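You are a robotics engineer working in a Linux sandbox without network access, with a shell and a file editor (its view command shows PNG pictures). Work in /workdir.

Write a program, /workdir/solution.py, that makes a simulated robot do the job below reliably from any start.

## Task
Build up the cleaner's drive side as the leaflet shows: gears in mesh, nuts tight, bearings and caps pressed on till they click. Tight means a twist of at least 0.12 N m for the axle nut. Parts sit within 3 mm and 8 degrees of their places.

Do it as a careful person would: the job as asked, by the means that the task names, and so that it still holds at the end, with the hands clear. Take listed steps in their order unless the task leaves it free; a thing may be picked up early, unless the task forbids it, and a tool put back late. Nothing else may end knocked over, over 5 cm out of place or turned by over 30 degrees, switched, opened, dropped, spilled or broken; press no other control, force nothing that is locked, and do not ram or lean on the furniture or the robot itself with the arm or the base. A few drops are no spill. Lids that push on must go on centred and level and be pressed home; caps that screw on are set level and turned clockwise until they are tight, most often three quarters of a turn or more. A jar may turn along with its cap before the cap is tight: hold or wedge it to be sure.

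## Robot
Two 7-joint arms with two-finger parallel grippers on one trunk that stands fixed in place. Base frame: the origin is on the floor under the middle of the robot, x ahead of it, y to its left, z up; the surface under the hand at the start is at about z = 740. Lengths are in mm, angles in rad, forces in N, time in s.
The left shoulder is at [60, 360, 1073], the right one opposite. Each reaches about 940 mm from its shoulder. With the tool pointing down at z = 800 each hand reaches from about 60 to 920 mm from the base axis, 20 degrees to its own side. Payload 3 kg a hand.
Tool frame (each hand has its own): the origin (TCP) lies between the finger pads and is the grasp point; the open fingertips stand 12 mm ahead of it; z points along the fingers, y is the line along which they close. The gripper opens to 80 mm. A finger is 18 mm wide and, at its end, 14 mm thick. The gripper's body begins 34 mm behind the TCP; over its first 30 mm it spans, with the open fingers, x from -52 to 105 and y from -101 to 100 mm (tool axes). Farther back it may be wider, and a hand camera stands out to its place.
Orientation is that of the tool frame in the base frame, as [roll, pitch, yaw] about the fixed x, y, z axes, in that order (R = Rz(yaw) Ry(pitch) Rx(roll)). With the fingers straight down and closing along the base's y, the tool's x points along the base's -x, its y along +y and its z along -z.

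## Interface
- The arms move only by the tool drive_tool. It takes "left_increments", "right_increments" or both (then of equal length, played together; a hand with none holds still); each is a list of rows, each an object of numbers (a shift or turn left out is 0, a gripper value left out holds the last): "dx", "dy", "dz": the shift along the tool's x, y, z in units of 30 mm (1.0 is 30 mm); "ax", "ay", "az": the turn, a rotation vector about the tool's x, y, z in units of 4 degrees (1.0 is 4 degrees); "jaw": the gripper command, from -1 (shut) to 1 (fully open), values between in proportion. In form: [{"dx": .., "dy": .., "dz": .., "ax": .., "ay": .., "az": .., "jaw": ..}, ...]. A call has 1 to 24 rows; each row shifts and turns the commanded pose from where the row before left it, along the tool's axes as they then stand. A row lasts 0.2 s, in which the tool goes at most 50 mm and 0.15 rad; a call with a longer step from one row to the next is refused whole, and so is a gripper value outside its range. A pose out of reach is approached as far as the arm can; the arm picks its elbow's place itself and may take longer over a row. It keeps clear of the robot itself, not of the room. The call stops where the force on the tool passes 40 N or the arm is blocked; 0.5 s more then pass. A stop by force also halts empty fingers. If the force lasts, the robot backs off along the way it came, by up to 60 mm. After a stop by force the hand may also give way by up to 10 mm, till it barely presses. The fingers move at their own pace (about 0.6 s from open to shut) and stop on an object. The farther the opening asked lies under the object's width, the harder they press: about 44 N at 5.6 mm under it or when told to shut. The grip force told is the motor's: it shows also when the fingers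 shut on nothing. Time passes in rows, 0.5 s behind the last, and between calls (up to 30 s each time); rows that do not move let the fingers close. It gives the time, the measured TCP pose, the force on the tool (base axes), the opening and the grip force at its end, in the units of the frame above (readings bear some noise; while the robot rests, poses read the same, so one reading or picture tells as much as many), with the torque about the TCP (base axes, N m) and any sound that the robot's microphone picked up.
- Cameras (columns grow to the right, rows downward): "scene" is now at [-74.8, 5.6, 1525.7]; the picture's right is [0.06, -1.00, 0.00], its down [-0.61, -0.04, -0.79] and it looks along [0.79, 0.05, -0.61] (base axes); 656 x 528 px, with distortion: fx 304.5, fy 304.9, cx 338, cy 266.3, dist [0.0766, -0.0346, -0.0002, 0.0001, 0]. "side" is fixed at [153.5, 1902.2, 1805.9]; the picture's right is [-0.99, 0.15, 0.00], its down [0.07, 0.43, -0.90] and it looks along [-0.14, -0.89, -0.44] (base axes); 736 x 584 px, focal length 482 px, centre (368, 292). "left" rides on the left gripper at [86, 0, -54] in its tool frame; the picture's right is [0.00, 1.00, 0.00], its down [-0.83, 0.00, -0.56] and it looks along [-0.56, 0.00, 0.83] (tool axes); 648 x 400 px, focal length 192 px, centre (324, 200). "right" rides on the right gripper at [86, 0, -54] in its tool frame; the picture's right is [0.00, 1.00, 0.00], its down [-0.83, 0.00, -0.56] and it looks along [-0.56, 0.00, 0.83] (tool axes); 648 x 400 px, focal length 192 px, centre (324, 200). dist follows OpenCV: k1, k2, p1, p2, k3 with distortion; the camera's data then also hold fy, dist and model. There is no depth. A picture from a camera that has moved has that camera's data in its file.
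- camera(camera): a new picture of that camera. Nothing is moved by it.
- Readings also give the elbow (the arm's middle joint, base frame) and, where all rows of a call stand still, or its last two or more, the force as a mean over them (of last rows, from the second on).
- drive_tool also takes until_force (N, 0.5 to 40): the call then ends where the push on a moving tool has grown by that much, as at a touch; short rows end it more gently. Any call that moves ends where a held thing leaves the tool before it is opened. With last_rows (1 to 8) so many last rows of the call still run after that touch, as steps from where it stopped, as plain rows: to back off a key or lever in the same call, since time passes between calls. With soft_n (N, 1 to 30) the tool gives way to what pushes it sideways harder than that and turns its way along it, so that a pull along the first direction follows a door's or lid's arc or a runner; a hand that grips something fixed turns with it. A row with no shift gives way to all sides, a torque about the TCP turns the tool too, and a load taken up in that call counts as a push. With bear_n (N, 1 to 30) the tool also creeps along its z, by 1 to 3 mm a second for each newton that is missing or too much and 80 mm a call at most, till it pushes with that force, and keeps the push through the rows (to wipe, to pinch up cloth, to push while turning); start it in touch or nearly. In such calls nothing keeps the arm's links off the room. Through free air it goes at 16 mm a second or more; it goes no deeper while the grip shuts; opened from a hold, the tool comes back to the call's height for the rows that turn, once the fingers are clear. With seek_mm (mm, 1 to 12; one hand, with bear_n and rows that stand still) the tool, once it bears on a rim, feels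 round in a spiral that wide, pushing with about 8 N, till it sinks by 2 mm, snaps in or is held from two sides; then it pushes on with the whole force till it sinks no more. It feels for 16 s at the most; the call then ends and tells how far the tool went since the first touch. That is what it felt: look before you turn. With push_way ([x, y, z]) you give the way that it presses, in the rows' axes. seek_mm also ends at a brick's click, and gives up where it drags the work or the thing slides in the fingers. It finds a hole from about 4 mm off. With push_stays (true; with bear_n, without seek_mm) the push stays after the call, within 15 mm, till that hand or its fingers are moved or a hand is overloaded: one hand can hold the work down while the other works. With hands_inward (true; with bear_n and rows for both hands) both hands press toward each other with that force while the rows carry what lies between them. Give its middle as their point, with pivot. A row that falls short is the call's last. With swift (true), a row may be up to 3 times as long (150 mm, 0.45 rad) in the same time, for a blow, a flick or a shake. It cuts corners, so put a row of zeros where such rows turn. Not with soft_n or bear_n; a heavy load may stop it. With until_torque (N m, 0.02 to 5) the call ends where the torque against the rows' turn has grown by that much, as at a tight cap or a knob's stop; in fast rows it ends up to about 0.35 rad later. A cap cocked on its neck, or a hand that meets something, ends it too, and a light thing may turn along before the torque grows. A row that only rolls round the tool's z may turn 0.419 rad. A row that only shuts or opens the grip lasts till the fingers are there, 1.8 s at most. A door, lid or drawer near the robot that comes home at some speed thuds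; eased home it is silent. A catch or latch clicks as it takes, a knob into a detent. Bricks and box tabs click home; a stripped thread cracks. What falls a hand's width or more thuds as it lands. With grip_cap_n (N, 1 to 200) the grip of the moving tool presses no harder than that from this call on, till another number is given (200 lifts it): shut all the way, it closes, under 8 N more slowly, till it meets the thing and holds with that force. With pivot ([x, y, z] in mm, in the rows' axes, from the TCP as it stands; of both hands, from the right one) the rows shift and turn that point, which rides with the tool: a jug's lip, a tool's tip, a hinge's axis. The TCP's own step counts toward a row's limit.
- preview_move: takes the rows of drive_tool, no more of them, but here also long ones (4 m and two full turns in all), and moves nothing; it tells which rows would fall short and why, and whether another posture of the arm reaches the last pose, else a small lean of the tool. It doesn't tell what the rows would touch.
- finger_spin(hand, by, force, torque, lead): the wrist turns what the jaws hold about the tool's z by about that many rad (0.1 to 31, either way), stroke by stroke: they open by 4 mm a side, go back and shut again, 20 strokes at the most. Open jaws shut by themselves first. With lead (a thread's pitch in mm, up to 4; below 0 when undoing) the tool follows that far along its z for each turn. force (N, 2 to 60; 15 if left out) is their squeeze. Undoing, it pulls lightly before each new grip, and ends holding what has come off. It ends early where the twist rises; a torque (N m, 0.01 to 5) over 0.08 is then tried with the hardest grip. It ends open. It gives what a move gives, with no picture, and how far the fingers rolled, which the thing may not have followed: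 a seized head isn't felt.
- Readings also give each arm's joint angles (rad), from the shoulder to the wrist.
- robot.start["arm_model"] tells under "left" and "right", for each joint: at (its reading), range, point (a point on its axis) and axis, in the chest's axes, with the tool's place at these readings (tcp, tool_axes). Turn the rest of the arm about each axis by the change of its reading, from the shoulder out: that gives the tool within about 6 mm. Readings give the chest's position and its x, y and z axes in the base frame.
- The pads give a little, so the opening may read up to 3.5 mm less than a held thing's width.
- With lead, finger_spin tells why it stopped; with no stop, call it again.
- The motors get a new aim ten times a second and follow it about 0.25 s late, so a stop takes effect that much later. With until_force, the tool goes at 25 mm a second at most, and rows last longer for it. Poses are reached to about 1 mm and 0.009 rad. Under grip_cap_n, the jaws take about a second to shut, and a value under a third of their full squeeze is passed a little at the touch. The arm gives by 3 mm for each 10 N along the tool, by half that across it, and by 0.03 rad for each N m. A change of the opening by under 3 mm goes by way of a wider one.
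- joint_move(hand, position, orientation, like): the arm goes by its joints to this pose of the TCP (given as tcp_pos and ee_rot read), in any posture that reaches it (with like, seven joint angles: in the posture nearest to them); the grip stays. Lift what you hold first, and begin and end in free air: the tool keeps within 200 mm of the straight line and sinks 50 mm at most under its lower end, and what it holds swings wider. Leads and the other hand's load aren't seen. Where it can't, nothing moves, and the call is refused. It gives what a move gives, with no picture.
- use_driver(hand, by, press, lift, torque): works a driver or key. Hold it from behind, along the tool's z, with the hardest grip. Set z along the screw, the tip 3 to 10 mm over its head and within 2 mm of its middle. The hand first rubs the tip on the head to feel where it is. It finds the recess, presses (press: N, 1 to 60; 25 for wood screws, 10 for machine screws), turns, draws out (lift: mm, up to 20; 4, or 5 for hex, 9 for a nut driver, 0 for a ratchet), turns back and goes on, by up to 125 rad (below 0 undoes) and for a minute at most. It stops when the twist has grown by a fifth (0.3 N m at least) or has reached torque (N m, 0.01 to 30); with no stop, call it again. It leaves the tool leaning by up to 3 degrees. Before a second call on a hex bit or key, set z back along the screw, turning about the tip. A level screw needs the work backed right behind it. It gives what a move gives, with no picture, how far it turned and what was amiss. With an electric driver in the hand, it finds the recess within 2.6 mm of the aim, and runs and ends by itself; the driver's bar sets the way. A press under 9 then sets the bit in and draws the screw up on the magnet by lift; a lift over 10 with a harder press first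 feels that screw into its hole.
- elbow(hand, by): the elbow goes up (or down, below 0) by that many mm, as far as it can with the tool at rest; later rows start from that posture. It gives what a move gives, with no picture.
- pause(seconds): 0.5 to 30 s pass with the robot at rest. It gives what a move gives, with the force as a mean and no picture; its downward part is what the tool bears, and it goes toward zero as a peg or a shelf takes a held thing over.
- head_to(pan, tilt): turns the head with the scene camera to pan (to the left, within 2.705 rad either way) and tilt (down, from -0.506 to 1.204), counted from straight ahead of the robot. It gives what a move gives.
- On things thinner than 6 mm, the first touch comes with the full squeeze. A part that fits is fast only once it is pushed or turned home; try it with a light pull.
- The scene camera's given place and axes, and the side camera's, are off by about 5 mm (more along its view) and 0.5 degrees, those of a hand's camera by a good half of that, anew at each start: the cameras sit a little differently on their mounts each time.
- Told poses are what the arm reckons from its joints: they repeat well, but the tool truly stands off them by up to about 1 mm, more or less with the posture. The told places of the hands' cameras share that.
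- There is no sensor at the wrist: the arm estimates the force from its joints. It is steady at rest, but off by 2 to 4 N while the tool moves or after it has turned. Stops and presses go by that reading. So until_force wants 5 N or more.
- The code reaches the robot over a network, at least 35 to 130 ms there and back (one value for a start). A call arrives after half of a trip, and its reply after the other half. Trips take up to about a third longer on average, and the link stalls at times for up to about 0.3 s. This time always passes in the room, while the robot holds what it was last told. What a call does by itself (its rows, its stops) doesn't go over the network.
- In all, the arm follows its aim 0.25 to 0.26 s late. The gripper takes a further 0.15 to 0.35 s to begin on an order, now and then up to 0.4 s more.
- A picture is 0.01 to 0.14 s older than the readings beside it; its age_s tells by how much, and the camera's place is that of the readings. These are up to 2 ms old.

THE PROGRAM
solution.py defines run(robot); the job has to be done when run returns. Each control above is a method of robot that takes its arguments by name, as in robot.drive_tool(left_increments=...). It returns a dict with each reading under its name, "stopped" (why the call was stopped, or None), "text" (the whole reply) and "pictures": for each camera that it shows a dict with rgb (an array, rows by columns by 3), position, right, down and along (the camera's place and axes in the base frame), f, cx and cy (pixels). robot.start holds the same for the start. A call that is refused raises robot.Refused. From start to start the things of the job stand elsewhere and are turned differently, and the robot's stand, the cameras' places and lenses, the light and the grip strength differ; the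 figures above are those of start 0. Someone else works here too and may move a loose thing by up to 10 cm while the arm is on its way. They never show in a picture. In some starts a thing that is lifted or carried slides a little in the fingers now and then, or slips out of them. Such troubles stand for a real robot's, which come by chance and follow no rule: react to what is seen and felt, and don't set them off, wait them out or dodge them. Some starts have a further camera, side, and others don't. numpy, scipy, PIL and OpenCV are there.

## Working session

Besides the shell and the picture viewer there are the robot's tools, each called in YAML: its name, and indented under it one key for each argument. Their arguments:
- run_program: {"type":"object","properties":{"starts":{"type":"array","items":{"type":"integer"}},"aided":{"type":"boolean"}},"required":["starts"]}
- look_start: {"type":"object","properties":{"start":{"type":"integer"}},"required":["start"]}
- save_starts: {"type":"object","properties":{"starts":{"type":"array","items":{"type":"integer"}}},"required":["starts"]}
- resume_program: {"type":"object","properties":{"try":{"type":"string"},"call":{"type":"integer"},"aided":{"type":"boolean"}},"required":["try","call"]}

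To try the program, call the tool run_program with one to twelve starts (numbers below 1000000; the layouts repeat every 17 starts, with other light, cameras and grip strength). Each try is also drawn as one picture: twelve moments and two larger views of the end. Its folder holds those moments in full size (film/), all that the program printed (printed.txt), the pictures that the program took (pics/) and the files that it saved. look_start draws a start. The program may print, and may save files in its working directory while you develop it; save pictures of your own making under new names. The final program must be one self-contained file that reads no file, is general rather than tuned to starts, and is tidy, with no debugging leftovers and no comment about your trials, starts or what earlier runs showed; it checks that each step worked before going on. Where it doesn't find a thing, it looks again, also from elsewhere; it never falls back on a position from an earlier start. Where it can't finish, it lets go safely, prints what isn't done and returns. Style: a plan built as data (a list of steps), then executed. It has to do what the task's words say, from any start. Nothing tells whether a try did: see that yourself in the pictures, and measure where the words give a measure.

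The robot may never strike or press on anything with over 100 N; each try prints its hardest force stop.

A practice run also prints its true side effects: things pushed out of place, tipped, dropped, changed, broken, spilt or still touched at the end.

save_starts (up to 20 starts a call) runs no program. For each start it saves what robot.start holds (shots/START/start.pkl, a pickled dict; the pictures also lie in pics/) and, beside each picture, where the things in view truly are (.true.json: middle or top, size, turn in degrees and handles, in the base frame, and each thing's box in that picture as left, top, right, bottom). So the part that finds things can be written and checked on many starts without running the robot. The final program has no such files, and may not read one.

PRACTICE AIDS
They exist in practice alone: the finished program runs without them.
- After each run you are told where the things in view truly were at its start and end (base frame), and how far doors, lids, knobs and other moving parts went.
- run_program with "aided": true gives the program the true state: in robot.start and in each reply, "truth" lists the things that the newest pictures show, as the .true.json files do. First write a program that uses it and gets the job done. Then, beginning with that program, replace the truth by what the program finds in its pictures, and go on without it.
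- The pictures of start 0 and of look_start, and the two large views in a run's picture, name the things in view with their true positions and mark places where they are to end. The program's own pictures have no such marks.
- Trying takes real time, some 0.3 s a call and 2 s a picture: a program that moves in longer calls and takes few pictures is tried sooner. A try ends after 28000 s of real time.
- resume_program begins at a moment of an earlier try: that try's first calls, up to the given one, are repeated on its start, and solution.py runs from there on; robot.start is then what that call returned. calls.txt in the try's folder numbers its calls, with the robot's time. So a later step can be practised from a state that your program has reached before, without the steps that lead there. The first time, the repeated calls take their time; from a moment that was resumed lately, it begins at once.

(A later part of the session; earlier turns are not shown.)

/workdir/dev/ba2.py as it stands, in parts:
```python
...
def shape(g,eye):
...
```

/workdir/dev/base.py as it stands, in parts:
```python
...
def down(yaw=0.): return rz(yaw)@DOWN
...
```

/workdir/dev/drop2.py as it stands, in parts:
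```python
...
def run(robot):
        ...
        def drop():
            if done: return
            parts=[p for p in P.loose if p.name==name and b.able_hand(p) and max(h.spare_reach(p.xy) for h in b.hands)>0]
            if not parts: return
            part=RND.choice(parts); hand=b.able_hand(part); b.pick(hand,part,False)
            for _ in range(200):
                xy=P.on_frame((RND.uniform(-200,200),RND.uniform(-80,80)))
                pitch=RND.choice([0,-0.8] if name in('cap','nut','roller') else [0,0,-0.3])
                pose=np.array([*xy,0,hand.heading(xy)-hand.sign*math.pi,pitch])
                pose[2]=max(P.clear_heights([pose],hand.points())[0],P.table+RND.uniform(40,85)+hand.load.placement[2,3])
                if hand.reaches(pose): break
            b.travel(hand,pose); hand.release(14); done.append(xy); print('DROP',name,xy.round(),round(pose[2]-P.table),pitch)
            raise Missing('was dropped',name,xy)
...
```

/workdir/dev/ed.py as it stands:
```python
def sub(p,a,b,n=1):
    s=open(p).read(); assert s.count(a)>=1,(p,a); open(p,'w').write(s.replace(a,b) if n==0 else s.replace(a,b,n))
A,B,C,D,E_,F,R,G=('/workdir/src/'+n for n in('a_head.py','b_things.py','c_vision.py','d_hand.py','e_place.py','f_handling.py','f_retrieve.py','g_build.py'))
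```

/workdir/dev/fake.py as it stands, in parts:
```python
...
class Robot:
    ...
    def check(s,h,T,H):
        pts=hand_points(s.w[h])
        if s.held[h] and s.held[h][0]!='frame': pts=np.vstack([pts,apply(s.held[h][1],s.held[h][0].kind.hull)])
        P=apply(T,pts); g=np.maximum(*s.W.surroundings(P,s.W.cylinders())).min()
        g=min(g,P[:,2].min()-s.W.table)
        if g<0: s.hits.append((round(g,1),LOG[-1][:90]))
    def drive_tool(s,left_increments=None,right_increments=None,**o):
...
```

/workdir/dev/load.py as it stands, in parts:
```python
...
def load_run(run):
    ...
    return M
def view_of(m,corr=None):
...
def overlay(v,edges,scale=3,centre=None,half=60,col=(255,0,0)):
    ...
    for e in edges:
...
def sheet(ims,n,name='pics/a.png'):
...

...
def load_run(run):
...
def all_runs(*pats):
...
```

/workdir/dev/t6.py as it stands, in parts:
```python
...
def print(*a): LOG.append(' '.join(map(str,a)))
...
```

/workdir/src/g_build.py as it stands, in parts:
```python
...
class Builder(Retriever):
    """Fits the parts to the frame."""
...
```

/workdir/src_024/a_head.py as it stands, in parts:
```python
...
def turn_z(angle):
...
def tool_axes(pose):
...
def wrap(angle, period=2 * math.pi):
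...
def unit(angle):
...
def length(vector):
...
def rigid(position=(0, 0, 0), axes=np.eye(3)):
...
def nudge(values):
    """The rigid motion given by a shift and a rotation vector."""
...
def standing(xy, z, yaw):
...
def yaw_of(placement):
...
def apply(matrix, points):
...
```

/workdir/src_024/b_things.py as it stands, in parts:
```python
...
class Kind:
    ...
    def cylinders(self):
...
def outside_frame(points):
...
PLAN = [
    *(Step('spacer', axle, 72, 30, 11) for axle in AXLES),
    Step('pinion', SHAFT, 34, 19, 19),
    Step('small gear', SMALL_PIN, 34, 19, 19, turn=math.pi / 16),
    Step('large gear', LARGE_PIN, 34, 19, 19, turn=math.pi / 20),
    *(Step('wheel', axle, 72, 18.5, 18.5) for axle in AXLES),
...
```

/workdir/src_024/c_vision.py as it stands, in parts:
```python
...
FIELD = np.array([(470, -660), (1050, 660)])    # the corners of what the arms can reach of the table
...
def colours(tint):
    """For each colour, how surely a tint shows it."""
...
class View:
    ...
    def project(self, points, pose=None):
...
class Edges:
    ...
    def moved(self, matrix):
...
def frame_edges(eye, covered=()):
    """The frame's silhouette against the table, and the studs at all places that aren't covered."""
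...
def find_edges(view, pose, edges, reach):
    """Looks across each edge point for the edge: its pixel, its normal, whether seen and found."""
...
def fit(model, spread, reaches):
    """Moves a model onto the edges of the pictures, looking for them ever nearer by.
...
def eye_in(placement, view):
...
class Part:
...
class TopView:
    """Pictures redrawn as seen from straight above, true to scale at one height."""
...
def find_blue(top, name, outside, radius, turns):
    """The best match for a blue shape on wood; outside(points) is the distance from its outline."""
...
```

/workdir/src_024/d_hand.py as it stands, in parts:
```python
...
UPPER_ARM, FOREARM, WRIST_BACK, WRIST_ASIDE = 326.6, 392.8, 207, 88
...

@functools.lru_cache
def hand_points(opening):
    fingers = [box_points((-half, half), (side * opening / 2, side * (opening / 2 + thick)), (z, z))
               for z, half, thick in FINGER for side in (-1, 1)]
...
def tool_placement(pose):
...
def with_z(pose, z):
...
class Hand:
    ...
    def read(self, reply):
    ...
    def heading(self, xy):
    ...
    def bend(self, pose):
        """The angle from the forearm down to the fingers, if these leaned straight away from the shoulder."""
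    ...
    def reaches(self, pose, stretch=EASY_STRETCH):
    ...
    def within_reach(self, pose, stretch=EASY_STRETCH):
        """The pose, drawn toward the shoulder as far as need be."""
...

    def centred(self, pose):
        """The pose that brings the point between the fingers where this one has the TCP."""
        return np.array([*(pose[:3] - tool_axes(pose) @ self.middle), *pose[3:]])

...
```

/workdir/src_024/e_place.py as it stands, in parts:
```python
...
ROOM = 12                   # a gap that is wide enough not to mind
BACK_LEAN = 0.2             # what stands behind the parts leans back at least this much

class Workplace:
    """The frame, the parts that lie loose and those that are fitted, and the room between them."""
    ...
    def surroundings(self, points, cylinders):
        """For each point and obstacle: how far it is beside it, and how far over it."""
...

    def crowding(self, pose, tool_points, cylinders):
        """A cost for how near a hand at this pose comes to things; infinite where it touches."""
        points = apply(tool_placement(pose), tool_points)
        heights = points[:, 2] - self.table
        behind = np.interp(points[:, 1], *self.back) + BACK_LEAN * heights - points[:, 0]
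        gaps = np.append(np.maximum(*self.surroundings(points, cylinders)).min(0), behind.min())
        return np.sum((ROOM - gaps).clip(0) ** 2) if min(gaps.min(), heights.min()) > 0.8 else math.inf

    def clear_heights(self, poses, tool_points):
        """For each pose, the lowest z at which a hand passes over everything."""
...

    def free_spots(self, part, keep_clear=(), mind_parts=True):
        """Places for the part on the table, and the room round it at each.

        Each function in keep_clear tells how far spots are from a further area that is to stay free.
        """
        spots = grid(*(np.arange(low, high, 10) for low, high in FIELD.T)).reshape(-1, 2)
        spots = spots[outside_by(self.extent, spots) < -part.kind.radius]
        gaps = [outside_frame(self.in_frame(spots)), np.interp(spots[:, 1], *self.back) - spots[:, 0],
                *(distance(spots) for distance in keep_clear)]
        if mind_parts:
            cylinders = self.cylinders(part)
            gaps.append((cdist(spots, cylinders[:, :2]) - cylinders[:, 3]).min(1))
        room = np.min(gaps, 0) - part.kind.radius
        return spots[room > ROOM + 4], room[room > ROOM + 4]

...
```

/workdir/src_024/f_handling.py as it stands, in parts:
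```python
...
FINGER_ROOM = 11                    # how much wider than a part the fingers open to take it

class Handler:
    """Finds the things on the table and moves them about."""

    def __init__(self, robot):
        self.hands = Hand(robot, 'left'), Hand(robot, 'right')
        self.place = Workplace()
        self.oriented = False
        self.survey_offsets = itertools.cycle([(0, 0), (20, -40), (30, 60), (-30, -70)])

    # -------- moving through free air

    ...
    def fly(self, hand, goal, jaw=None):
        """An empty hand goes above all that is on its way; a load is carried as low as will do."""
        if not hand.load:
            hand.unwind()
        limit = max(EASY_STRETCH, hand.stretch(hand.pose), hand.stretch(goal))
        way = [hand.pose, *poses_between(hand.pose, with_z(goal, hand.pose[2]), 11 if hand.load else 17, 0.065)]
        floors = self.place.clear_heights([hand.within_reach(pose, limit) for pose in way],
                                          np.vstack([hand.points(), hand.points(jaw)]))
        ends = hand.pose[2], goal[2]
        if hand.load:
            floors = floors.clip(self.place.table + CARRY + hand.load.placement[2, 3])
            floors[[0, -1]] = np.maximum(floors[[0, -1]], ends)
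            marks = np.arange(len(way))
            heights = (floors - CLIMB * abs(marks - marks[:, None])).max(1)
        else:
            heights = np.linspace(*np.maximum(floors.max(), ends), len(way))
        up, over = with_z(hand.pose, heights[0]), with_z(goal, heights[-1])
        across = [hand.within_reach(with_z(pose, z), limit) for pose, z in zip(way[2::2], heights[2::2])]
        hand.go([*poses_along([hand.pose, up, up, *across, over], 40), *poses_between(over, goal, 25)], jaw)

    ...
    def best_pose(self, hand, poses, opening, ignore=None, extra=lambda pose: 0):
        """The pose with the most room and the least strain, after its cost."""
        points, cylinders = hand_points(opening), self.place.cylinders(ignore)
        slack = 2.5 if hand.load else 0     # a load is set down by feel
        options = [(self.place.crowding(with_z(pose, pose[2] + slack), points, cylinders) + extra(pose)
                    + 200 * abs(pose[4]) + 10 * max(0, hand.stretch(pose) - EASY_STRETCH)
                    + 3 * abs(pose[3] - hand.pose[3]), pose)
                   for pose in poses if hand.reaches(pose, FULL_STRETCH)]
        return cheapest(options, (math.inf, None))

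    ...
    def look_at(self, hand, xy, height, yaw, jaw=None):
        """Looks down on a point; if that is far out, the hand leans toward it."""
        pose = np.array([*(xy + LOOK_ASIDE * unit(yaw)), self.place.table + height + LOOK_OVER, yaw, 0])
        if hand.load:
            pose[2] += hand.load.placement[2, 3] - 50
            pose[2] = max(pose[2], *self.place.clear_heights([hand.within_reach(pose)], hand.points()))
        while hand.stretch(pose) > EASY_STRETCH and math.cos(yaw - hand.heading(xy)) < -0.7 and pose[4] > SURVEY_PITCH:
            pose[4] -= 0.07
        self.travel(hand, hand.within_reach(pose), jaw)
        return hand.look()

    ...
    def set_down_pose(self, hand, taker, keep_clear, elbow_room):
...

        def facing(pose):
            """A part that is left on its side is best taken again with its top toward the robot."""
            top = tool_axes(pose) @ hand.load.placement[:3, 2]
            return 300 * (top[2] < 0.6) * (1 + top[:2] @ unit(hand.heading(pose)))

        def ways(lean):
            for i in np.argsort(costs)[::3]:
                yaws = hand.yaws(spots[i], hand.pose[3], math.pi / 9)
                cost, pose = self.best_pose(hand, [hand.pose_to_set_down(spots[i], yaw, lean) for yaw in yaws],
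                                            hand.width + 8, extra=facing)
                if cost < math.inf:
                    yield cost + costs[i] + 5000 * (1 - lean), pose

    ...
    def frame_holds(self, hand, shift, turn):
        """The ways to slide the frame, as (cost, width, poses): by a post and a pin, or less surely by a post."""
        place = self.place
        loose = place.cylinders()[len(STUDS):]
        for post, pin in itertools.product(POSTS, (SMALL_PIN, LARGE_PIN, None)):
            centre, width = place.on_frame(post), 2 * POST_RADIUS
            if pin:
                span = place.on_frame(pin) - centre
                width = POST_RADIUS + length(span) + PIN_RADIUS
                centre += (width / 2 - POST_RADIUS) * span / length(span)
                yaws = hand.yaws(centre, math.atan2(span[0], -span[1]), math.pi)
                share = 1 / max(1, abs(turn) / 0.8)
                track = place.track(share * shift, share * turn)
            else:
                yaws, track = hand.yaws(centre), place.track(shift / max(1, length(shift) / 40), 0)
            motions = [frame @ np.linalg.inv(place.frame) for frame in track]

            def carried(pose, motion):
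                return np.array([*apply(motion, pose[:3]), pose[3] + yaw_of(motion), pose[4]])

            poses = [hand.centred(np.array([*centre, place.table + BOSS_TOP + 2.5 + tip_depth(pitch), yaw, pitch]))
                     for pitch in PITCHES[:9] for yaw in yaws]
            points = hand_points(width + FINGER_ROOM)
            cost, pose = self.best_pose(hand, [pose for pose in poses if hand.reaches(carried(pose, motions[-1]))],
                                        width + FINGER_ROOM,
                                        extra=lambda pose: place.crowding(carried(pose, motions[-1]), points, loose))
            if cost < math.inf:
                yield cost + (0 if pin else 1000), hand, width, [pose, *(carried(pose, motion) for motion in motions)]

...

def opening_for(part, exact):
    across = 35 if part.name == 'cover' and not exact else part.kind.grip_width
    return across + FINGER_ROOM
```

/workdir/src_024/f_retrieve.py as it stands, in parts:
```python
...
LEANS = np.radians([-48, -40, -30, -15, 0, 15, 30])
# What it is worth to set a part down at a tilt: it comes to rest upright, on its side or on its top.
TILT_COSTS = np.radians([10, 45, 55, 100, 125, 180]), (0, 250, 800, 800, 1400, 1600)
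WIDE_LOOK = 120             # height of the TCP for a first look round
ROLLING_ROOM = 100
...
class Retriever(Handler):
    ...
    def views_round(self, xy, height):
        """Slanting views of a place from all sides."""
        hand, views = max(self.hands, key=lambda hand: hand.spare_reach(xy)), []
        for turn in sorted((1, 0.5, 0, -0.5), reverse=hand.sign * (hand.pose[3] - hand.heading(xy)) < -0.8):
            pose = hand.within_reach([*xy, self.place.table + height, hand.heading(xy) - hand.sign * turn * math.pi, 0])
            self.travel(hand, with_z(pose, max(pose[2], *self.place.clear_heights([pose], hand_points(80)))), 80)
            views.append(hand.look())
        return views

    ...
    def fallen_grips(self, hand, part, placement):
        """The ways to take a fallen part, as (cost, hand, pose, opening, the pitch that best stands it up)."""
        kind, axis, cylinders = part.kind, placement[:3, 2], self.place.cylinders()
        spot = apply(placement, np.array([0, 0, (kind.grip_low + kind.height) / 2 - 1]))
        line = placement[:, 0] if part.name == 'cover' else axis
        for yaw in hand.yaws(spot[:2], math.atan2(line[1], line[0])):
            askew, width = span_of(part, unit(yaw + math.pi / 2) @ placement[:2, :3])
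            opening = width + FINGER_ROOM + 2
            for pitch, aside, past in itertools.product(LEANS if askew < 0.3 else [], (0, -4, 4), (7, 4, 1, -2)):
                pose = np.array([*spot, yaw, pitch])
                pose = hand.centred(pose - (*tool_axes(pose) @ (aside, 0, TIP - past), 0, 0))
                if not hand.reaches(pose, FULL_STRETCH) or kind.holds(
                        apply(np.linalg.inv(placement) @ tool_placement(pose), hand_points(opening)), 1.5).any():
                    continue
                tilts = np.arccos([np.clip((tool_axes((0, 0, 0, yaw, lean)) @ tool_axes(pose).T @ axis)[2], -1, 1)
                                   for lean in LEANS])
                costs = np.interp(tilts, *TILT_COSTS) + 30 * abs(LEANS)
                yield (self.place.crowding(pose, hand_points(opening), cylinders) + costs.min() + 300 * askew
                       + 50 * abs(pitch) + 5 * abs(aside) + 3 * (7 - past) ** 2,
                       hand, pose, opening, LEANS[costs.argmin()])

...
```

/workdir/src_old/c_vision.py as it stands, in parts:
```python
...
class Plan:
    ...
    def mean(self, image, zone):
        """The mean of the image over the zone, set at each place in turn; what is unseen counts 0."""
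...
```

View /workdir/runs/024_start416/film/05_376s.png

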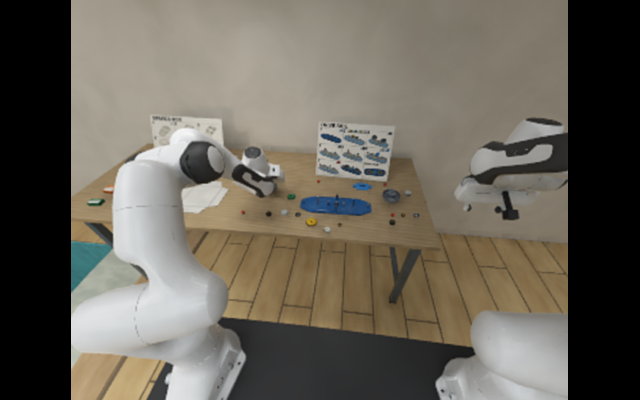

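```bash
cd /workdir; cat > /tmp/c2.py <<'EOF'
exec(open('/workdir/dev/load.py').read())
class R: start=pickle.load(open('/workdir/shots/0/start.pkl','rb'))
H={h.side[0]:h for h in Builder(R).hands}
def rot(a,t): return Rotation.from_rotvec(np.array(a)*t).as_matrix()
def housing(h,pose,q):
    a=R.start['arm_model'][h.side]; T0=np.array(a['tool_axes']).T if False else None
    T=tool_axes(pose); T0=Rotation.from_euler('xyz',R.start[h.side+'_ee_rot']).as_matrix()
    ax7=T0.T@np.array(a['axis'][6]); ax6=T0.T@np.array(a['axis'][5]); off=T0.T@(np.array(a['point'][5])+R.start['chest position']-np.array(R.start[h.side+'_tcp_pos']))
    B=rot(ax7,-(q[6]-a['at'][6]))
    return pose[:3]+T@B@off, T@B@ax6*(-h.sign)   # centre, inner direction
def pts(c,d,L=(-55,130),r=48):
    u=np.cross(d,(0,0,1.)); u/=length(u); v=np.cross(d,u)
    return np.array([c+l*d+r*(math.cos(t)*u+math.sin(t)*v) for l in np.linspace(*L,16) for t in np.linspace(0,6.28,24)])
def predicted(h,pose):
    t=tool_axes(pose)[:,2]; span=pose[:3]-207*t-h.shoulder
    w=span
    for _ in range(30):
        d=length(w); e=w/d; down=np.cross(np.cross((0,0,1.),e),e); down/=length(down); down*=-np.sign(down[2])
        b=math.acos(min(1,(d*d+FOREARM**2-UPPER_ARM**2)/(2*d*FOREARM)))+0.211
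        f=math.cos(b)*e+math.sin(b)*down
        side=np.cross(f,t); side/=length(side); o=np.cross(side,t)
        w=0.5*w+0.5*(span+88*o)
    return w+h.shoulder, -h.sign*side
rows=[]
for f in glob.glob('/workdir/runs/02[0-4]*/log.txt'):
    if not os.path.exists(f[:-7]+'pics.pkl'): continue
    try: M=pickle.load(open(f[:-7]+'pics.pkl','rb'))
    except: continue
    n=0
    for l in open(f):
        if l.startswith('  pic '): n=min(int(l.split()[1]),len(M)-1)
        m=re.match(r'    ([lr]) ([\d.]+) \[(.*?)\] \[(.*?)\] q \[(.*?)\]',l)
        if not m: continue
        p=np.array(m[3].split(),float)+(0,0,740); a=np.radians(np.array(m[4].split(),float)); q=np.array(m[5].split(),float)
        h=H[m[1]]; pose=np.append(p,a)
        if abs(a[1])>0.3 and p[2]<800 and 'until_force' in l and 'loose' in M[n] and M[n]['frame'] is not None:
            P=Workplace(); P.frame=M[n]['frame']; P.loose=[Part(*x) for x in M[n]['loose']]; P.fitted=[PLAN[i] for i in M[n]['fitted']]
            c,d=housing(h,pose,q); X=pts(c,d); g=min(np.maximum(*P.surroundings(X,P.cylinders())).min(),X[:,2].min()-740)
            c2,d2=predicted(h,pose)
            rows.append((round(g),f[14:26],m[1],round(math.degrees(a[1])),'turn in',round(-h.sign*math.degrees(wrap(a[0]-h.heading(p),math.pi))),'r',round(length(p[:2]-h.shoulder[:2])),'bend',round(h.bend(pose),2),'low',round(X[:,2].min()-740),'up',round(d[2],2),round(d2[2],2),q[2],q[4],q[5],'LEANT' if 'leant' in l else ''))
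for r in sorted(rows)[:60]: print(*r)
print(len(rows))
EOF
python3 /tmp/c2.py
```

```text
1 022_start219 r -44 turn in 14 r 873 bend 0.29 low 49 up 0.24 0.55 0.4 -0.3 0.2 
1 023_start301 l -48 turn in 0 r 738 bend -0.27 low 1 up -0.64 0.01 -0.6 -0.6 -0.6 
1 023_start302 l -48 turn in 16 r 764 bend -0.2 low 1 up -0.55 0.59 -0.1 -1.0 -0.5 
1 023_start305 r -48 turn in 17 r 749 bend -0.24 low 1 up -0.44 0.55 -0.1 -1.0 -0.5 
2 023_start305 r -48 turn in 9 r 732 bend -0.29 low 2 up -0.5 0.39 -0.4 -0.7 -0.6 
3 022_start229 l -44 turn in -3 r 875 bend 0.29 low 23 up -0.36 -0.17 0.2 -0.7 0.2 LEANT
3 023_start301 l -48 turn in 9 r 757 bend -0.22 low 3 up -0.55 0.5 -0.4 -0.8 -0.5 
3 024_start412 r -48 turn in -8 r 773 bend -0.18 low 3 up -0.64 -0.36 -0.6 -0.5 -0.4 
4 024_start416 l -44 turn in -3 r 877 bend 0.3 low 43 up -0.3 -0.16 0.2 -0.6 0.1 LEANT
5 022_start229 r -48 turn in -19 r 877 bend 0.21 low 10 up -0.64 -0.69 -0.3 -0.5 0.2 
7 023_start301 l -48 turn in 1 r 753 bend -0.23 low 7 up -0.68 0.29 -0.7 -0.7 -0.6 
8 023_start302 r -48 turn in 14 r 755 bend -0.23 low 8 up -0.32 0.55 0.0 -0.8 -0.4 
8 024_start416 r -48 turn in -18 r 878 bend 0.21 low 12 up -0.68 -0.69 -0.2 -0.8 0.2 
10 022_start229 r -44 turn in 0 r 875 bend 0.3 low 38 up -0.17 0.01 0.1 -0.3 0.1 
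10 023_start302 l -48 turn in 10 r 762 bend -0.21 low 31 up -0.1 0.54 0.1 -0.5 -0.4 
11 023_start302 l -40 turn in 8 r 847 bend 0.25 low 55 up -0.15 0.42 0.5 -0.9 0.2 
13 021_start204 r -40 turn in 1 r 865 bend 0.34 low 61 up -0.09 0.06 0.1 -0.3 0.1 
13 024_start408 r -40 turn in 1 r 866 bend 0.34 low 47 up -0.22 0.07 0.3 -0.7 0.2 
13 024_start416 r -44 turn in 0 r 876 bend 0.31 low 46 up -0.1 0.01 0.1 -0.3 0.1 
17 023_start304 r -48 turn in -23 r 593 bend -0.6 low 17 up -0.68 -0.28 -0.9 -0.1 -0.6 
18 022_start229 l -44 turn in 1 r 758 bend -0.12 low 18 up -0.56 0.04 -0.4 -0.8 -0.4 
18 022_start229 r -48 turn in -25 r 580 bend -0.64 low 18 up -0.7 -0.27 -0.9 -0.1 -0.6 
18 022_start229 r -44 turn in -41 r 649 bend -0.39 low 18 up -0.56 -0.48 -0.8 0.3 -0.1 
19 022_start218 r -35 turn in 0 r 865 bend 0.48 low 78 up -0.08 -0.0 0.2 -0.3 0.3 
23 023_start300 r -48 turn in 5 r 552 bend -0.72 low 23 up -0.74 0.05 1.0 -2.8 0.6 
24 022_start220 l -35 turn in 9 r 864 bend 0.47 low 94 up -0.02 0.23 0.4 -0.5 0.3 
25 022_start220 l -30 turn in -23 r 867 bend 0.65 low 77 up -0.3 -0.31 -0.1 -0.2 0.6 
32 024_start416 r -44 turn in 1 r 750 bend -0.14 low 32 up -0.23 -0.02 -0.1 -0.3 -0.4 
35 022_start218 l -35 turn in -6 r 864 bend 0.47 low 63 up -0.25 -0.15 0.1 -0.4 0.3 
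36 023_start302 r -48 turn in 17 r 734 bend -0.28 low 36 up -0.74 0.52 0.6 -2.5 -0.0 
37 021_start204 r -40 turn in -37 r 649 bend -0.29 low 37 up -0.58 -0.48 -0.7 -0.0 -0.2 
37 023_start301 l -48 turn in 14 r 748 bend -0.25 low 37 up -0.73 0.52 0.5 -2.5 -0.0 
37 023_start305 r -48 turn in 15 r 745 bend -0.26 low 37 up -0.73 0.52 0.6 -2.6 -0.0 
39 023_start300 r -48 turn in 12 r 557 bend -0.71 low 39 up -0.73 0.12 1.0 -2.9 0.4 
40 023_start302 l -48 turn in 11 r 656 bend -0.47 low 40 up -0.73 0.24 0.8 -2.7 0.3 
40 024_start408 r -40 turn in -11 r 734 bend -0.09 low 40 up -0.61 -0.64 -0.5 -0.8 -0.3 
41 022_start218 r -24 turn in -4 r 846 bend 0.71 low 108 up -0.14 -0.05 0.3 -0.5 0.6 
41 023_start301 l -48 turn in 13 r 745 bend -0.25 low 48 up -0.72 0.51 0.6 -2.6 -0.0 
44 022_start218 r -24 turn in 0 r 836 bend 0.66 low 116 up -0.06 0.0 0.1 -0.3 0.5 
44 023_start305 r -48 turn in 11 r 736 bend -0.28 low 44 up -0.72 0.44 0.6 -2.6 0.1 
46 023_start303 l -48 turn in -2 r 564 bend -0.69 low 46 up -0.72 -0.03 1.0 -2.8 0.7 
46 024_start414 l -35 turn in -7 r 811 bend 0.25 low 64 up -0.25 -0.33 -0.1 -0.4 0.1 
48 022_start220 r -30 turn in 1 r 852 bend 0.55 low 96 up -0.07 0.01 0.2 -0.4 0.4 
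48 023_start305 r -48 turn in 14 r 742 bend -0.26 low 48 up -0.72 0.5 0.6 -2.6 -0.0 
49 023_start304 r -48 turn in -28 r 612 bend -0.57 low 49 up -0.72 -0.34 -1.1 -0.6 -0.5 
52 022_start219 r -44 turn in 6 r 634 bend -0.42 low 52 up -0.68 0.15 0.9 -2.6 0.4 
53 023_start305 r -48 turn in -4 r 693 bend -0.38 low 53 up -0.69 -0.13 0.8 -2.5 0.5 
54 023_start305 r -48 turn in 8 r 692 bend -0.39 low 54 up -0.69 0.25 0.7 -2.7 0.2 
55 022_start218 l -35 turn in -7 r 689 bend -0.07 low 55 up -0.39 -0.44 -0.3 -0.5 -0.3 
55 023_start300 r -48 turn in 5 r 553 bend -0.71 low 55 up -0.69 0.05 0.9 -2.9 0.5 
56 022_start219 l -44 turn in 0 r 888 bend 0.37 low 71 up -0.17 0.0 0.1 -0.3 0.2 
57 021_start203 r -30 turn in 1 r 851 bend 0.55 low 91 up -0.12 0.02 0.3 -0.5 0.4 
60 024_start414 l -35 turn in -2 r 719 bend 0.0 low 60 up -0.3 -0.14 -0.1 -0.5 -0.2 
62 022_start220 l -30 turn in -28 r 756 bend 0.23 low 74 up -0.4 -0.48 -0.3 -0.3 0.1 
62 024_start412 r -24 turn in -14 r 831 bend 0.64 low 105 up -0.17 -0.17 -0.0 -0.2 0.5 
63 022_start218 r -35 turn in -7 r 630 bend -0.2 low 63 up -0.25 -0.16 -0.3 -0.2 -0.4 
65 023_start302 l 30 turn in 15 r 766 bend 0.25 low 100 up 0.28 0.4 0.2 0.2 0.1 
67 022_start218 r -24 turn in 0 r 760 bend 0.4 low 115 up -0.06 0.0 0.1 -0.3 0.2 
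68 022_start220 l -35 turn in -7 r 613 bend -0.23 low 68 up -0.3 -0.33 -0.4 -0.3 -0.4 
68 022_start220 r -30 turn in 2 r 682 bend 0.05 low 82 up -0.21 0.21 -0.0 -0.5 -0.2 
123
```

```bash
cd /workdir; cat > /tmp/e6.py <<'EOF'
exec(open('/workdir/dev/ed.py').read())
sub(D,'''

@functools.lru_cache''','''
# The end of the right forearm, in the axes of a tool whose x points to the wrist; it juts out toward the other arm.
WRIST_SHELL = np.array([(WRIST_ASIDE + x, y, z - WRIST_BACK) for y in np.linspace(-55, 130, 16)
                        for x, z in 48 * unit(np.linspace(0, 2 * math.pi, 24))])


@functools.lru_cache''')
sub(D,'''    def centred(self, pose):''','''    def wrist_points(self, pose):
        """Points on the end of the forearm.  Its inner side sinks unless the fingers lean inward."""
        way = pose[3] + math.pi * (pose[4] < 0)
        inward = -self.sign * wrap(way - self.heading(pose))
        roll = np.clip(1.5 * inward - np.interp(self.bend(pose), (0, 0.2), (0.9, 0.45)), -1.1, 0.3)
        placement = tool_placement((*pose[:3], way, abs(pose[4]))) @ rigid(axes=turn_z(-self.sign * roll))
        return apply(placement, WRIST_SHELL * (1, -self.sign, 1))

    def centred(self, pose):''')
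s=open(E_).read()
a=s.index('    def crowding('); b=s.index('    def free_spots(')
s=s[:a]+'''    def too_low(self, points, cylinders):
        """How much higher the points would have to be to pass well over everything."""
        beside, over = self.surroundings(points, cylinders)
        return ROOM - over[beside < ROOM].min(initial=points[:, 2].min() - self.table)

    def crowding(self, hand, pose, opening, cylinders):
        """A cost for how near a hand at this pose and its wrist come to things; infinite where the hand touches."""
        points = apply(tool_placement(pose), hand_points(opening))
        heights = points[:, 2] - self.table
        behind = np.interp(points[:, 1], *self.back) + BACK_LEAN * heights - points[:, 0]
        gaps = np.append(np.maximum(*self.surroundings(points, cylinders)).min(0), behind.min())
        if min(gaps.min(), heights.min()) < 0.8:
            return math.inf
        wrist = self.too_low(hand.wrist_points(pose), cylinders) if abs(pose[4]) > STEEP else 0
        return np.sum((ROOM - gaps).clip(0) ** 2) + 25 * max(0, wrist)

    def clear_height(self, hand, pose, opening=None):
        """The lowest z at which a hand with its load passes over everything, as it is and with that opening."""
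        if self.frame is None:
            return 0
        bodies = [apply(tool_placement(pose), np.vstack([hand.points(), hand.points(opening)]))]
        bodies += [hand.wrist_points(pose)] * (abs(pose[4]) > STEEP)
        return pose[2] + self.too_low(np.vstack(bodies), self.cylinders())

'''+s[b:]
s=s.replace('''BACK_LEAN = 0.2 ''','''STEEP = 0.45                # the pitch from which the wrist hangs low enough to meet things
BACK_LEAN = 0.2 ''').replace("[hand.wrist_points(pose)] * (abs(pose[4]) > STEEP)","[hand.wrist_points(pose)] if abs(pose[4]) > STEEP else []")
open(E_,'w').write(s)
sub(F,'''        floors = self.place.clear_heights([hand.within_reach(pose, limit) for pose in way],
                                          np.vstack([hand.points(), hand.points(jaw)]))
''','''        floors = np.array([self.place.clear_height(hand, hand.within_reach(pose, limit), jaw) for pose in way])
''')
sub(F,'''        points, cylinders = hand_points(opening), self.place.cylinders(ignore)
        slack''','''        cylinders = self.place.cylinders(ignore)
        slack''')
sub(F,"self.place.crowding(with_z(pose, pose[2] + slack), points, cylinders)","self.place.crowding(hand, with_z(pose, pose[2] + slack), opening, cylinders)")
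sub(F,"pose[2] = max(pose[2], *self.place.clear_heights([hand.within_reach(pose)], hand.points()))","pose[2] = max(pose[2], self.place.clear_height(hand, hand.within_reach(pose)))")
sub(F,'''            points = hand_points(width + FINGER_ROOM)
            cost, pose = self.best_pose(hand, [pose for pose in poses if hand.reaches(carried(pose, motions[-1]))],
                                        width + FINGER_ROOM,
                                        extra=lambda pose: place.crowding(carried(pose, motions[-1]), points, loose))
''','''            opening = width + FINGER_ROOM
            cost, pose = self.best_pose(
                hand, [pose for pose in poses if hand.reaches(carried(pose, motions[-1]))], opening,
                extra=lambda pose: place.crowding(hand, carried(pose, motions[-1]), opening, loose))
''')
sub(F,"yield cost + costs[i] + 5000 * (1 - lean), pose","yield cost + costs[i] + 1000 * (1 - lean), pose")
sub(F,'''        def facing(pose):
            """A part that is left on its side is best taken again with its top toward the robot."""
            top = tool_axes(pose) @ hand.load.placement[:3, 2]
            return 300 * (top[2] < 0.6) * (1 + top[:2] @ unit(hand.heading(pose)))
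''','''        def posture(pose):
            """A part that is left on its side is best taken again with its top toward the robot."""
            top = tool_axes(pose) @ hand.load.placement[:3, 2]
            return 2 * tilt_cost(top) + 300 * (top[2] < 0.6) * (1 + top[:2] @ unit(hand.heading(pose)))
''')
sub(F,"extra=facing","extra=posture")
sub(F,'''def opening_for(part, exact):
    across = 35 if part.name == 'cover' and not exact else part.kind.grip_width
    return across + FINGER_ROOM

''','')
sub(F,'''

class Handler:''','''

def opening_for(part, exact):
    across = 35 if part.name == 'cover' and not exact else part.kind.grip_width
    return across + FINGER_ROOM


def tilt_cost(axis):
    """A part that is let go with its axis this way comes to rest upright, on its side or on its top."""
    return np.interp(math.degrees(math.acos(np.clip(axis[2], -1, 1))),
                     (10, 45, 55, 100, 125, 180), (0, 250, 800, 800, 1400, 1600))


class Handler:''')
s=open(R).read()
a=s.index('# What it is worth'); b=s.index('WIDE_LOOK =')
s=s[:a]+s[b:]
a=s.index('                tilts = np.arccos('); b=s.index('                       + 50 * abs(pitch)')
s=s[:a]+'''                costs = {lean: tilt_cost(tool_axes((0, 0, 0, yaw, lean)) @ tool_axes(pose).T @ axis) + 30 * abs(lean)
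                         for lean in LEANS}
                yield (self.place.crowding(hand, pose, opening, cylinders) + min(costs.values()) + 300 * askew
'''+s[b:]
s=s.replace("LEANS[costs.argmin()]","min(costs, key=costs.get)").replace("max(pose[2], *self.place.clear_heights([pose], hand_points(80)))","max(pose[2], self.place.clear_height(hand, pose, 80))")
open(R,'w').write(s)
sub('/workdir/dev/drop2.py',"P.clear_heights([pose],hand.points())[0]","P.clear_height(hand,pose)")
sub('/workdir/dev/fake.py',"        if g<0: s.hits","""        if g<0: s.hits""")
EOF
python3 /tmp/e6.py; grep -n "clear_heights\|crowding(" src/*.py | cut -c1-150; cat > /tmp/c3.py <<'EOF'
exec(open('/workdir/dev/load.py').read())
M=load_run('024_start416')
I=[i for i,m in enumerate(M) if m['who']=='look_at<calibrate' and m['side']=='left'][5:10]
fr=M[I[-1]+1]['frame']; corr=[m for m in M if m['side']=='left'][-1]['corr']
ims=[]
for i in I[:4]:
    v=view_of(M[i],corr); e=frame_edges(eye_in(fr,v)).moved(fr)
    px,nr,seen,found=find_edges(v,v.pose,e,2); d=((v.project(e.points)-px)*nr).sum(1)
    print(i,seen.sum(),found.sum(),(found&(abs(d)<0.8)).sum(),'blue',(seen&e.blue).sum(),(found&e.blue).sum(),(found&e.blue&(abs(d)<0.8)).sum())
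    ims.append(cv2.resize(v.rgb.astype(np.uint8),None,fx=1,fy=1))
sheet(ims,2)
EOF
python3 /tmp/c3.py
```

```text
src/e_place.py:106:    def crowding(self, hand, pose, opening, cylinders):
src/f_handling.py:67:        options = [(self.place.crowding(hand, with_z(pose, pose[2] + slack), opening, cylinders) + extra(pose)
src/f_handling.py:401:                extra=lambda pose: place.crowding(hand, carried(pose, motions[-1]), opening, loose))
src/f_retrieve.py:66:                yield (self.place.crowding(hand, pose, opening, cylinders) + min(costs.values()) + 300 * askew
21 428 415 333 blue 125 119 117
22 610 598 369 blue 188 187 165
23 725 560 171 blue 244 127 3
24 504 341 146 blue 154 41 14
```

View /workdir/pics/a.png

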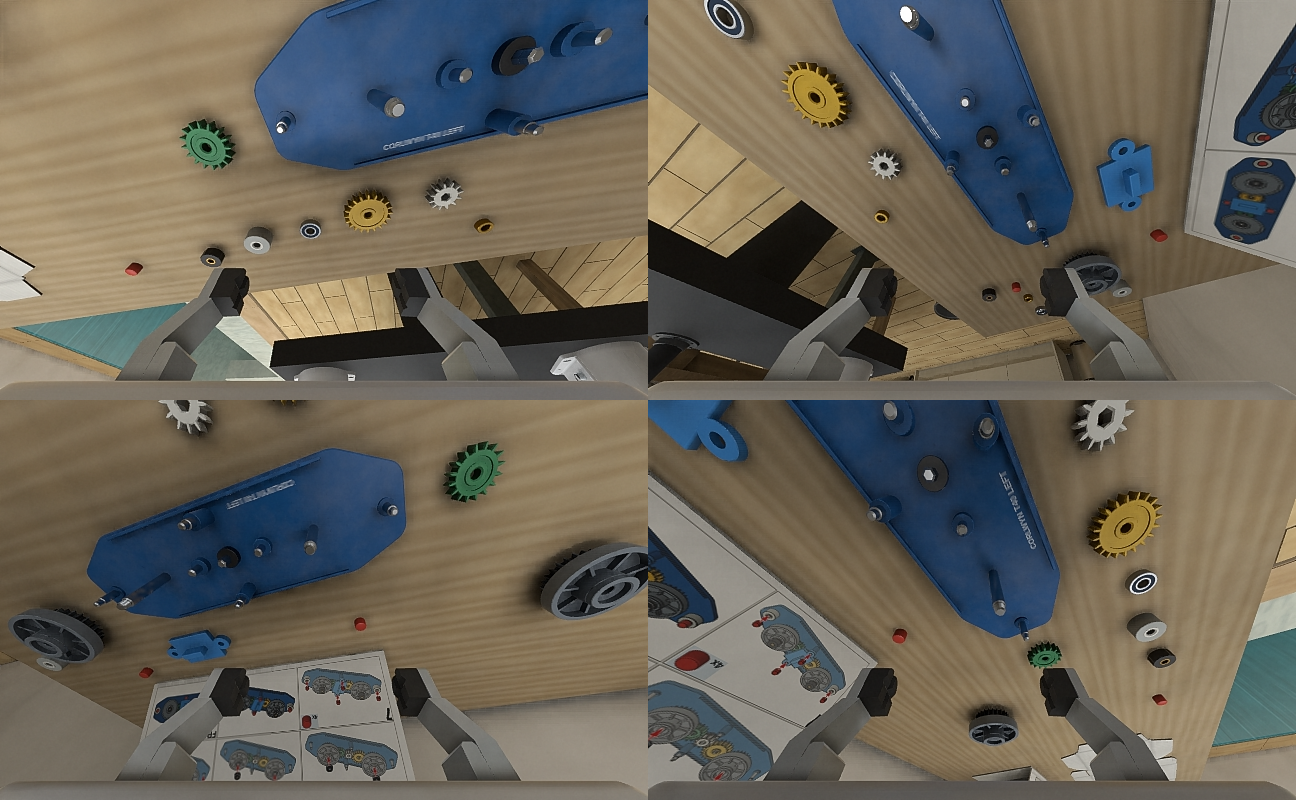

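```bash
cd /workdir; cat > /tmp/c4.py <<'EOF'
exec(open('/workdir/dev/load.py').read())
import builtins
def print(*a): pass
def fit_cam(views,frame,reaches,spread):
    shapes = [frame_edges(eye_in(frame, view)) for view in views]
    def model(values):
        return [(view, view.told @ nudge(values[:6]), shape.moved(frame @ nudge(values[6:]))) for view, shape in zip(views, shapes)]
    values, agree = fit(model, spread, reaches)
    return values[:6], frame @ nudge(values[6:]), agree
S=(3, 3, 6, 0.01, 0.01, 0.01, 8, 8, 0.05, 0.001, 0.001, 0.05)
def sets(run):
    M=load_run(run); I=[i for i,m in enumerate(M) if m['who']=='look_at<calibrate']
    for k in range(0,len(I)-4,5):
        side=M[I[k]]['side']; sv=[i for i in range(I[k]) if M[i]['side']==side and M[i]['who'].startswith('survey')][-2:]
        yield side,[view_of(M[i],np.zeros(6)) for i in sv+I[k:k+5]],M[I[k]]['frame']
if __name__=='__main__':
  for run in all_runs(*sys.argv[1:]):
    for side,V,fr in sets(run):
        for R in ((9,6,4,2.5,2,2),(14,12,9,9,6,6,4,2.5,2,2)):
            t=time.time(); fits=[fit_cam(V,fr@standing((0,0),0,a),R,S) for a in (0,math.pi)]; c,f,a=max(fits,key=lambda r:r[2])
            builtins.print(run[-3:],side,len(R),[round(float(x[2]),2) for x in fits],c[:3],np.degrees(c[3:]),f[:2,3],round(math.degrees(yaw_of(f)),2),round(time.time()-t,1))
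EOF
python3 /tmp/c4.py 024_start416 021_start202; grep -m1 -o "cleaner side frame[^}]*" -r shots/8/pics/*scene*.true.json | head -2
```

```text
416 left 6 [0.58, 0.47] [ 0.83 -4.99 -0.44] [-0.27  0.11 -0.01] [771.78  57.04] -88.97 0.5
416 left 10 [0.81, 0.62] [ 2.08 -7.16 -1.82] [-0.26 -0.01  0.03] [773.86  55.39] -89.08 0.9
416 left 6 [0.63, 0.46] [ 0.98 -5.91 -1.02] [-0.27  0.08 -0.03] [772.69  56.61] -88.97 0.4
416 left 10 [0.81, 0.62] [ 1.78 -7.11 -1.73] [-0.26  0.04  0.  ] [773.78  55.42] -89.03 0.9
416 right 6 [0.78, 0.6] [ 0.27  1.89 -7.52] [0.24 0.14 0.05] [773.99  57.  ] -89.01 0.4
416 right 10 [0.78, 0.6] [ 0.27  1.88 -7.52] [0.24 0.14 0.05] [773.99  57.  ] -89.01 0.8
202 left 6 [0.35, 0.28] [-0.52  1.58  1.51] [ 0.  -0.3  0.2] [ 794.82 -104.99] 89.85 0.4
202 left 10 [0.38, 0.37] [-0.04  1.74  1.8 ] [ 0.05 -0.41  0.2 ] [794.77 -98.41] 89.78 0.8
202 left 6 [0.35, 0.35] [-0.55  1.08  1.29] [-0.13 -0.28  0.16] [ 794.99 -105.57] 89.91 0.4
202 left 10 [0.36, 0.35] [-0.16  1.    1.46] [-0.14 -0.37  0.19] [ 794.88 -103.46] 89.81 0.8
cleaner side frame", "centre": [774.0, 55.0, 776.0], "size": [362.0, 116.0, 72.0], "yaw": -89.0, "tilt": 0, "foot_top_z": [740.0, 812.0], "box": [329, 276, 435, 312]
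```

```bash
cd /workdir; grep -m1 -oh "cleaner side frame[^}]*" -r shots/15/pics/*scene*.true.json | head -1 | cut -c1-120; grep -E "calibrated|sought|trying|table|==" runs/021_start202/log.txt | head -20 | cut -c1-170; cat > /tmp/c5.py <<'EOF'
exec(open('/tmp/c4.py').read().split("if __name__")[0])
side,V,fr=next(sets('021_start202'))
ims=[overlay(v,[frame_edges(eye_in(fr,v)).moved(fr)],1) for v in V[1:7]]
sheet([cv2.resize(i,None,fx=0.8,fy=0.8) for i in ims],3)
EOF
python3 /tmp/c5.py
```

```text
cleaner side frame", "centre": [795.0, -82.0, 776.0], "size": [362.0, 116.0, 72.0], "yaw": -90.0, "tilt": 0, "foot_top_z
== 0 withdraw t 0.0
== 1 get_bearings t 5.9
  frame sought [ 794. -108.] 87.0 0.60615396
  table left 739.0
  table right 739.8
  calibrated left [np.float64(0.35), np.float64(0.28)] [-0.52  1.58  1.51] [ 0.  -0.3  0.2] [ 794.82 -104.99  739.41] 89.84973624090738
the frame was not made out: trying again
== 2 get_bearings t 135.6
  frame sought [ 794. -108.] 92.99999999999999 0.58061475
  table left 739.1
  table right 739.7
  calibrated left [np.float64(0.35), np.float64(0.35)] [-0.55  1.08  1.29] [-0.13 -0.28  0.16] [ 794.99 -105.57  739.41] 89.90933150539195
the frame was not made out: trying again
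== 3 get_bearings t 264.6
  frame sought [ 794. -112.] 87.0 0.5455002
there is no room to touch the table: trying again
== 4 get_bearings t 306.1
  frame sought [794. -84.] 90.0 0.69064885
  table left 739.3
a move was refused (row 3 steps farther than a row can; nothing moved): trying again
```

View /workdir/pics/a.png

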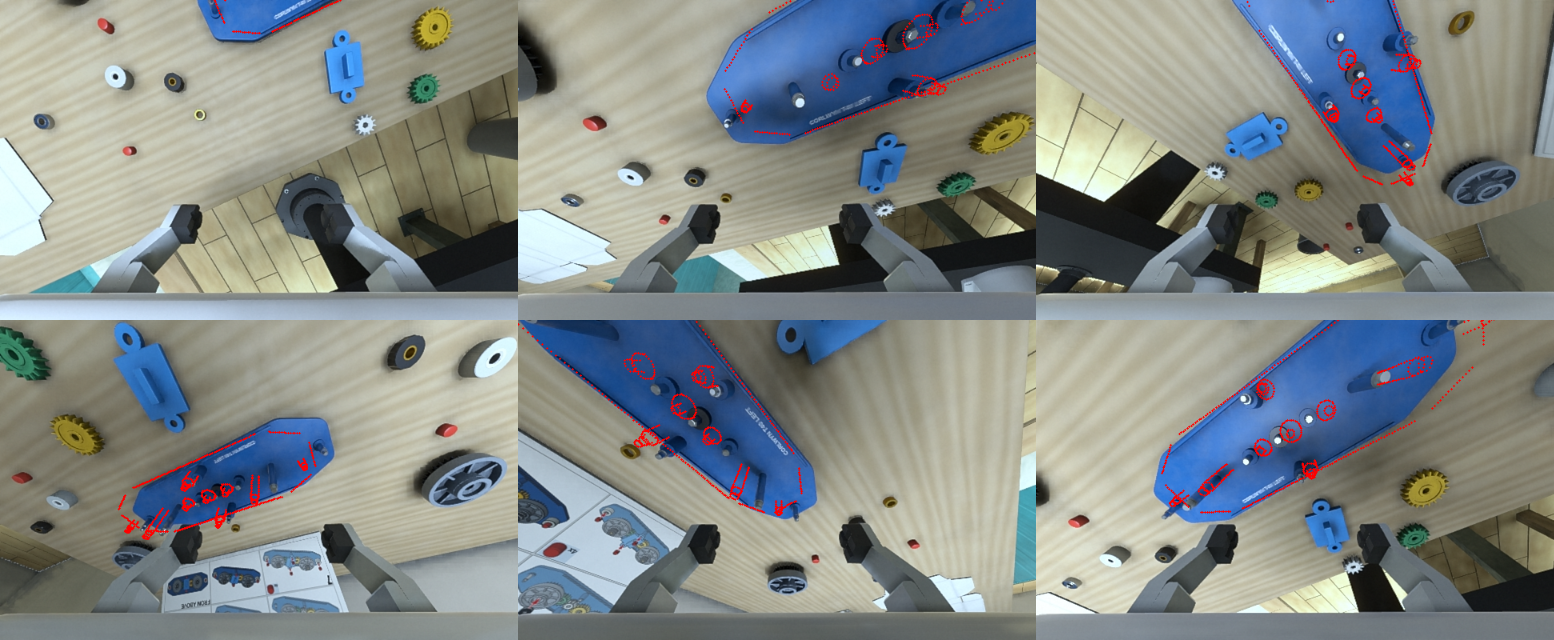

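```bash
cd /workdir; cat > /tmp/c6.py <<'EOF'
exec(open('/workdir/dev/load.py').read())
import json
M=load_run('021_start202'); V=[view_of(m,np.zeros(6)) for m in M[:8]]
top=TopView(V,FIELD,751,4); f=find_blue(top,'frame',outside_frame,185,60); print(f)
im=np.hstack([np.dstack([top.colours['wood'],top.seen*0.5,top.colours['blue']]), (top.tint*0.6+0.5).clip(0,1)])[::-1,::-1]
cv2.imwrite('pics/a.png',cv2.resize((im*255).astype(np.uint8),None,fx=2.2,fy=2.2,interpolation=cv2.INTER_NEAREST)[...,::-1])
for run in all_runs('019','02'):
    s=int(run.split('start')[1]); M=load_run(run)
    if len(M)<8 or not M[0]['who'].startswith('survey'): continue
    T=[t for f in glob.glob(f'shots/{s%17}/pics/*.true.json') for t in json.load(open(f))['things'] if 'frame' in t['name']][0]
    V=[view_of(m,np.zeros(6)) for m in M[:8]]; top=TopView(V,FIELD,751,4); f=find_blue(top,'frame',outside_frame,185,60)
    d=outside_frame((top.xy-T['centre'][:2])@turn_z(math.radians(T['yaw']))[:2,:2])
    print(run[-3:],(f.xy-T['centre'][:2]),round(math.degrees(wrap(f.yaw-math.radians(T['yaw']),math.pi))),round(float(f.score),2),'seen',top.seen[d<14].mean().round(2),'blue',top.colours['blue'][d<0].mean().round(2),'wood',top.colours['wood'][(d>2)&(d<14)].mean().round(2))
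EOF
python3 /tmp/c6.py
```

```text
Part(name='frame', xy=array([794., -84.]), yaw=np.float64(1.5707963267948966), score=np.float32(0.8385543))
rt0 [-1. -1.] -1 0.91 seen 1.0 blue 0.94 wood 0.93
t11 [-1. -4.] 0 0.88 seen 1.0 blue 0.93 wood 0.79
t13 [ 0. -3.] 0 0.85 seen 1.0 blue 0.95 wood 0.87
rt5 [-2.  0.] 1 0.92 seen 1.0 blue 0.93 wood 0.96
rt6 [4. 1.] -3 0.84 seen 1.0 blue 0.92 wood 0.81
rt7 [ 0. -3.] -1 0.88 seen 1.0 blue 0.96 wood 0.96
103 [0. 3.] 0 0.82 seen 1.0 blue 0.95 wood 0.85
104 [-1.  0.] -1 0.89 seen 1.0 blue 0.93 wood 0.91
105 [-2. -1.] -1 0.75 seen 1.0 blue 0.97 wood 0.81
106 [1. 0.] 0 0.89 seen 1.0 blue 0.95 wood 0.97
110 [0. 1.] -1 0.82 seen 1.0 blue 0.96 wood 0.87
111 [-1.  2.] 1 0.9 seen 1.0 blue 0.95 wood 0.96
112 [-3. -1.] -2 0.77 seen 1.0 blue 0.93 wood 0.87
114 [-1.  1.] -1 0.87 seen 1.0 blue 0.93 wood 0.98
116 [ 2. -3.] 0 0.82 seen 1.0 blue 0.95 wood 0.96
117 [-1.  2.] 0 0.87 seen 1.0 blue 0.93 wood 0.98
200 [0. 1.] 3 0.84 seen 1.0 blue 0.93 wood 0.85
201 [2. 1.] 0 0.82 seen 1.0 blue 0.96 wood 0.95
202 [-1. -2.] 0 0.84 seen 1.0 blue 0.92 wood 0.98
203 [ 0. -5.] -3 0.79 seen 1.0 blue 0.94 wood 0.81
204 [-1. -1.] -1 0.85 seen 1.0 blue 0.95 wood 0.91
208 [-3.  0.] 0 0.89 seen 1.0 blue 0.94 wood 0.96
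209 [-2.  0.] 1 0.87 seen 1.0 blue 0.96 wood 0.95
212 [0. 1.] 2 0.84 seen 1.0 blue 0.94 wood 0.95
218 [-2.  1.] -3 0.79 seen 1.0 blue 0.93 wood 0.89
219 [-1.  2.] 0 0.88 seen 1.0 blue 0.94 wood 0.98
220 [-4. -1.] 0 0.8 seen 1.0 blue 0.93 wood 0.8
225 [1. 0.] 0 0.9 seen 1.0 blue 0.93 wood 0.97
226 [-2.  0.] 1 0.87 seen 1.0 blue 0.93 wood 0.89
229 [ 0. -3.] -1 0.84 seen 1.0 blue 0.94 wood 0.93
300 [-1.  0.] 0 0.92 seen 1.0 blue 0.94 wood 0.99
301 [-1.  1.] 2 0.86 seen 1.0 blue 0.94 wood 0.91
302 [-4.  1.] 0 0.81 seen 1.0 blue 0.94 wood 0.85
303 [-2.  1.] -3 0.86 seen 1.0 blue 0.94 wood 0.91
304 [ 3. -2.] 3 0.82 seen 1.0 blue 0.91 wood 0.87
305 [0. 3.] 0 0.81 seen 1.0 blue 0.96 wood 0.85
408 [-1. -1.] -1 0.88 seen 1.0 blue 0.95 wood 0.93
412 [1. 0.] 0 0.88 seen 1.0 blue 0.95 wood 0.89
413 [2. 0.] 1 0.89 seen 1.0 blue 0.95 wood 0.96
414 [ 0. -3.] 0 0.83 seen 1.0 blue 0.96 wood 0.84
416 [-4.  5.] 2 0.84 seen 1.0 blue 0.93 wood 0.79
420 [3. 1.] -1 0.86 seen 1.0 blue 0.95 wood 0.9
```

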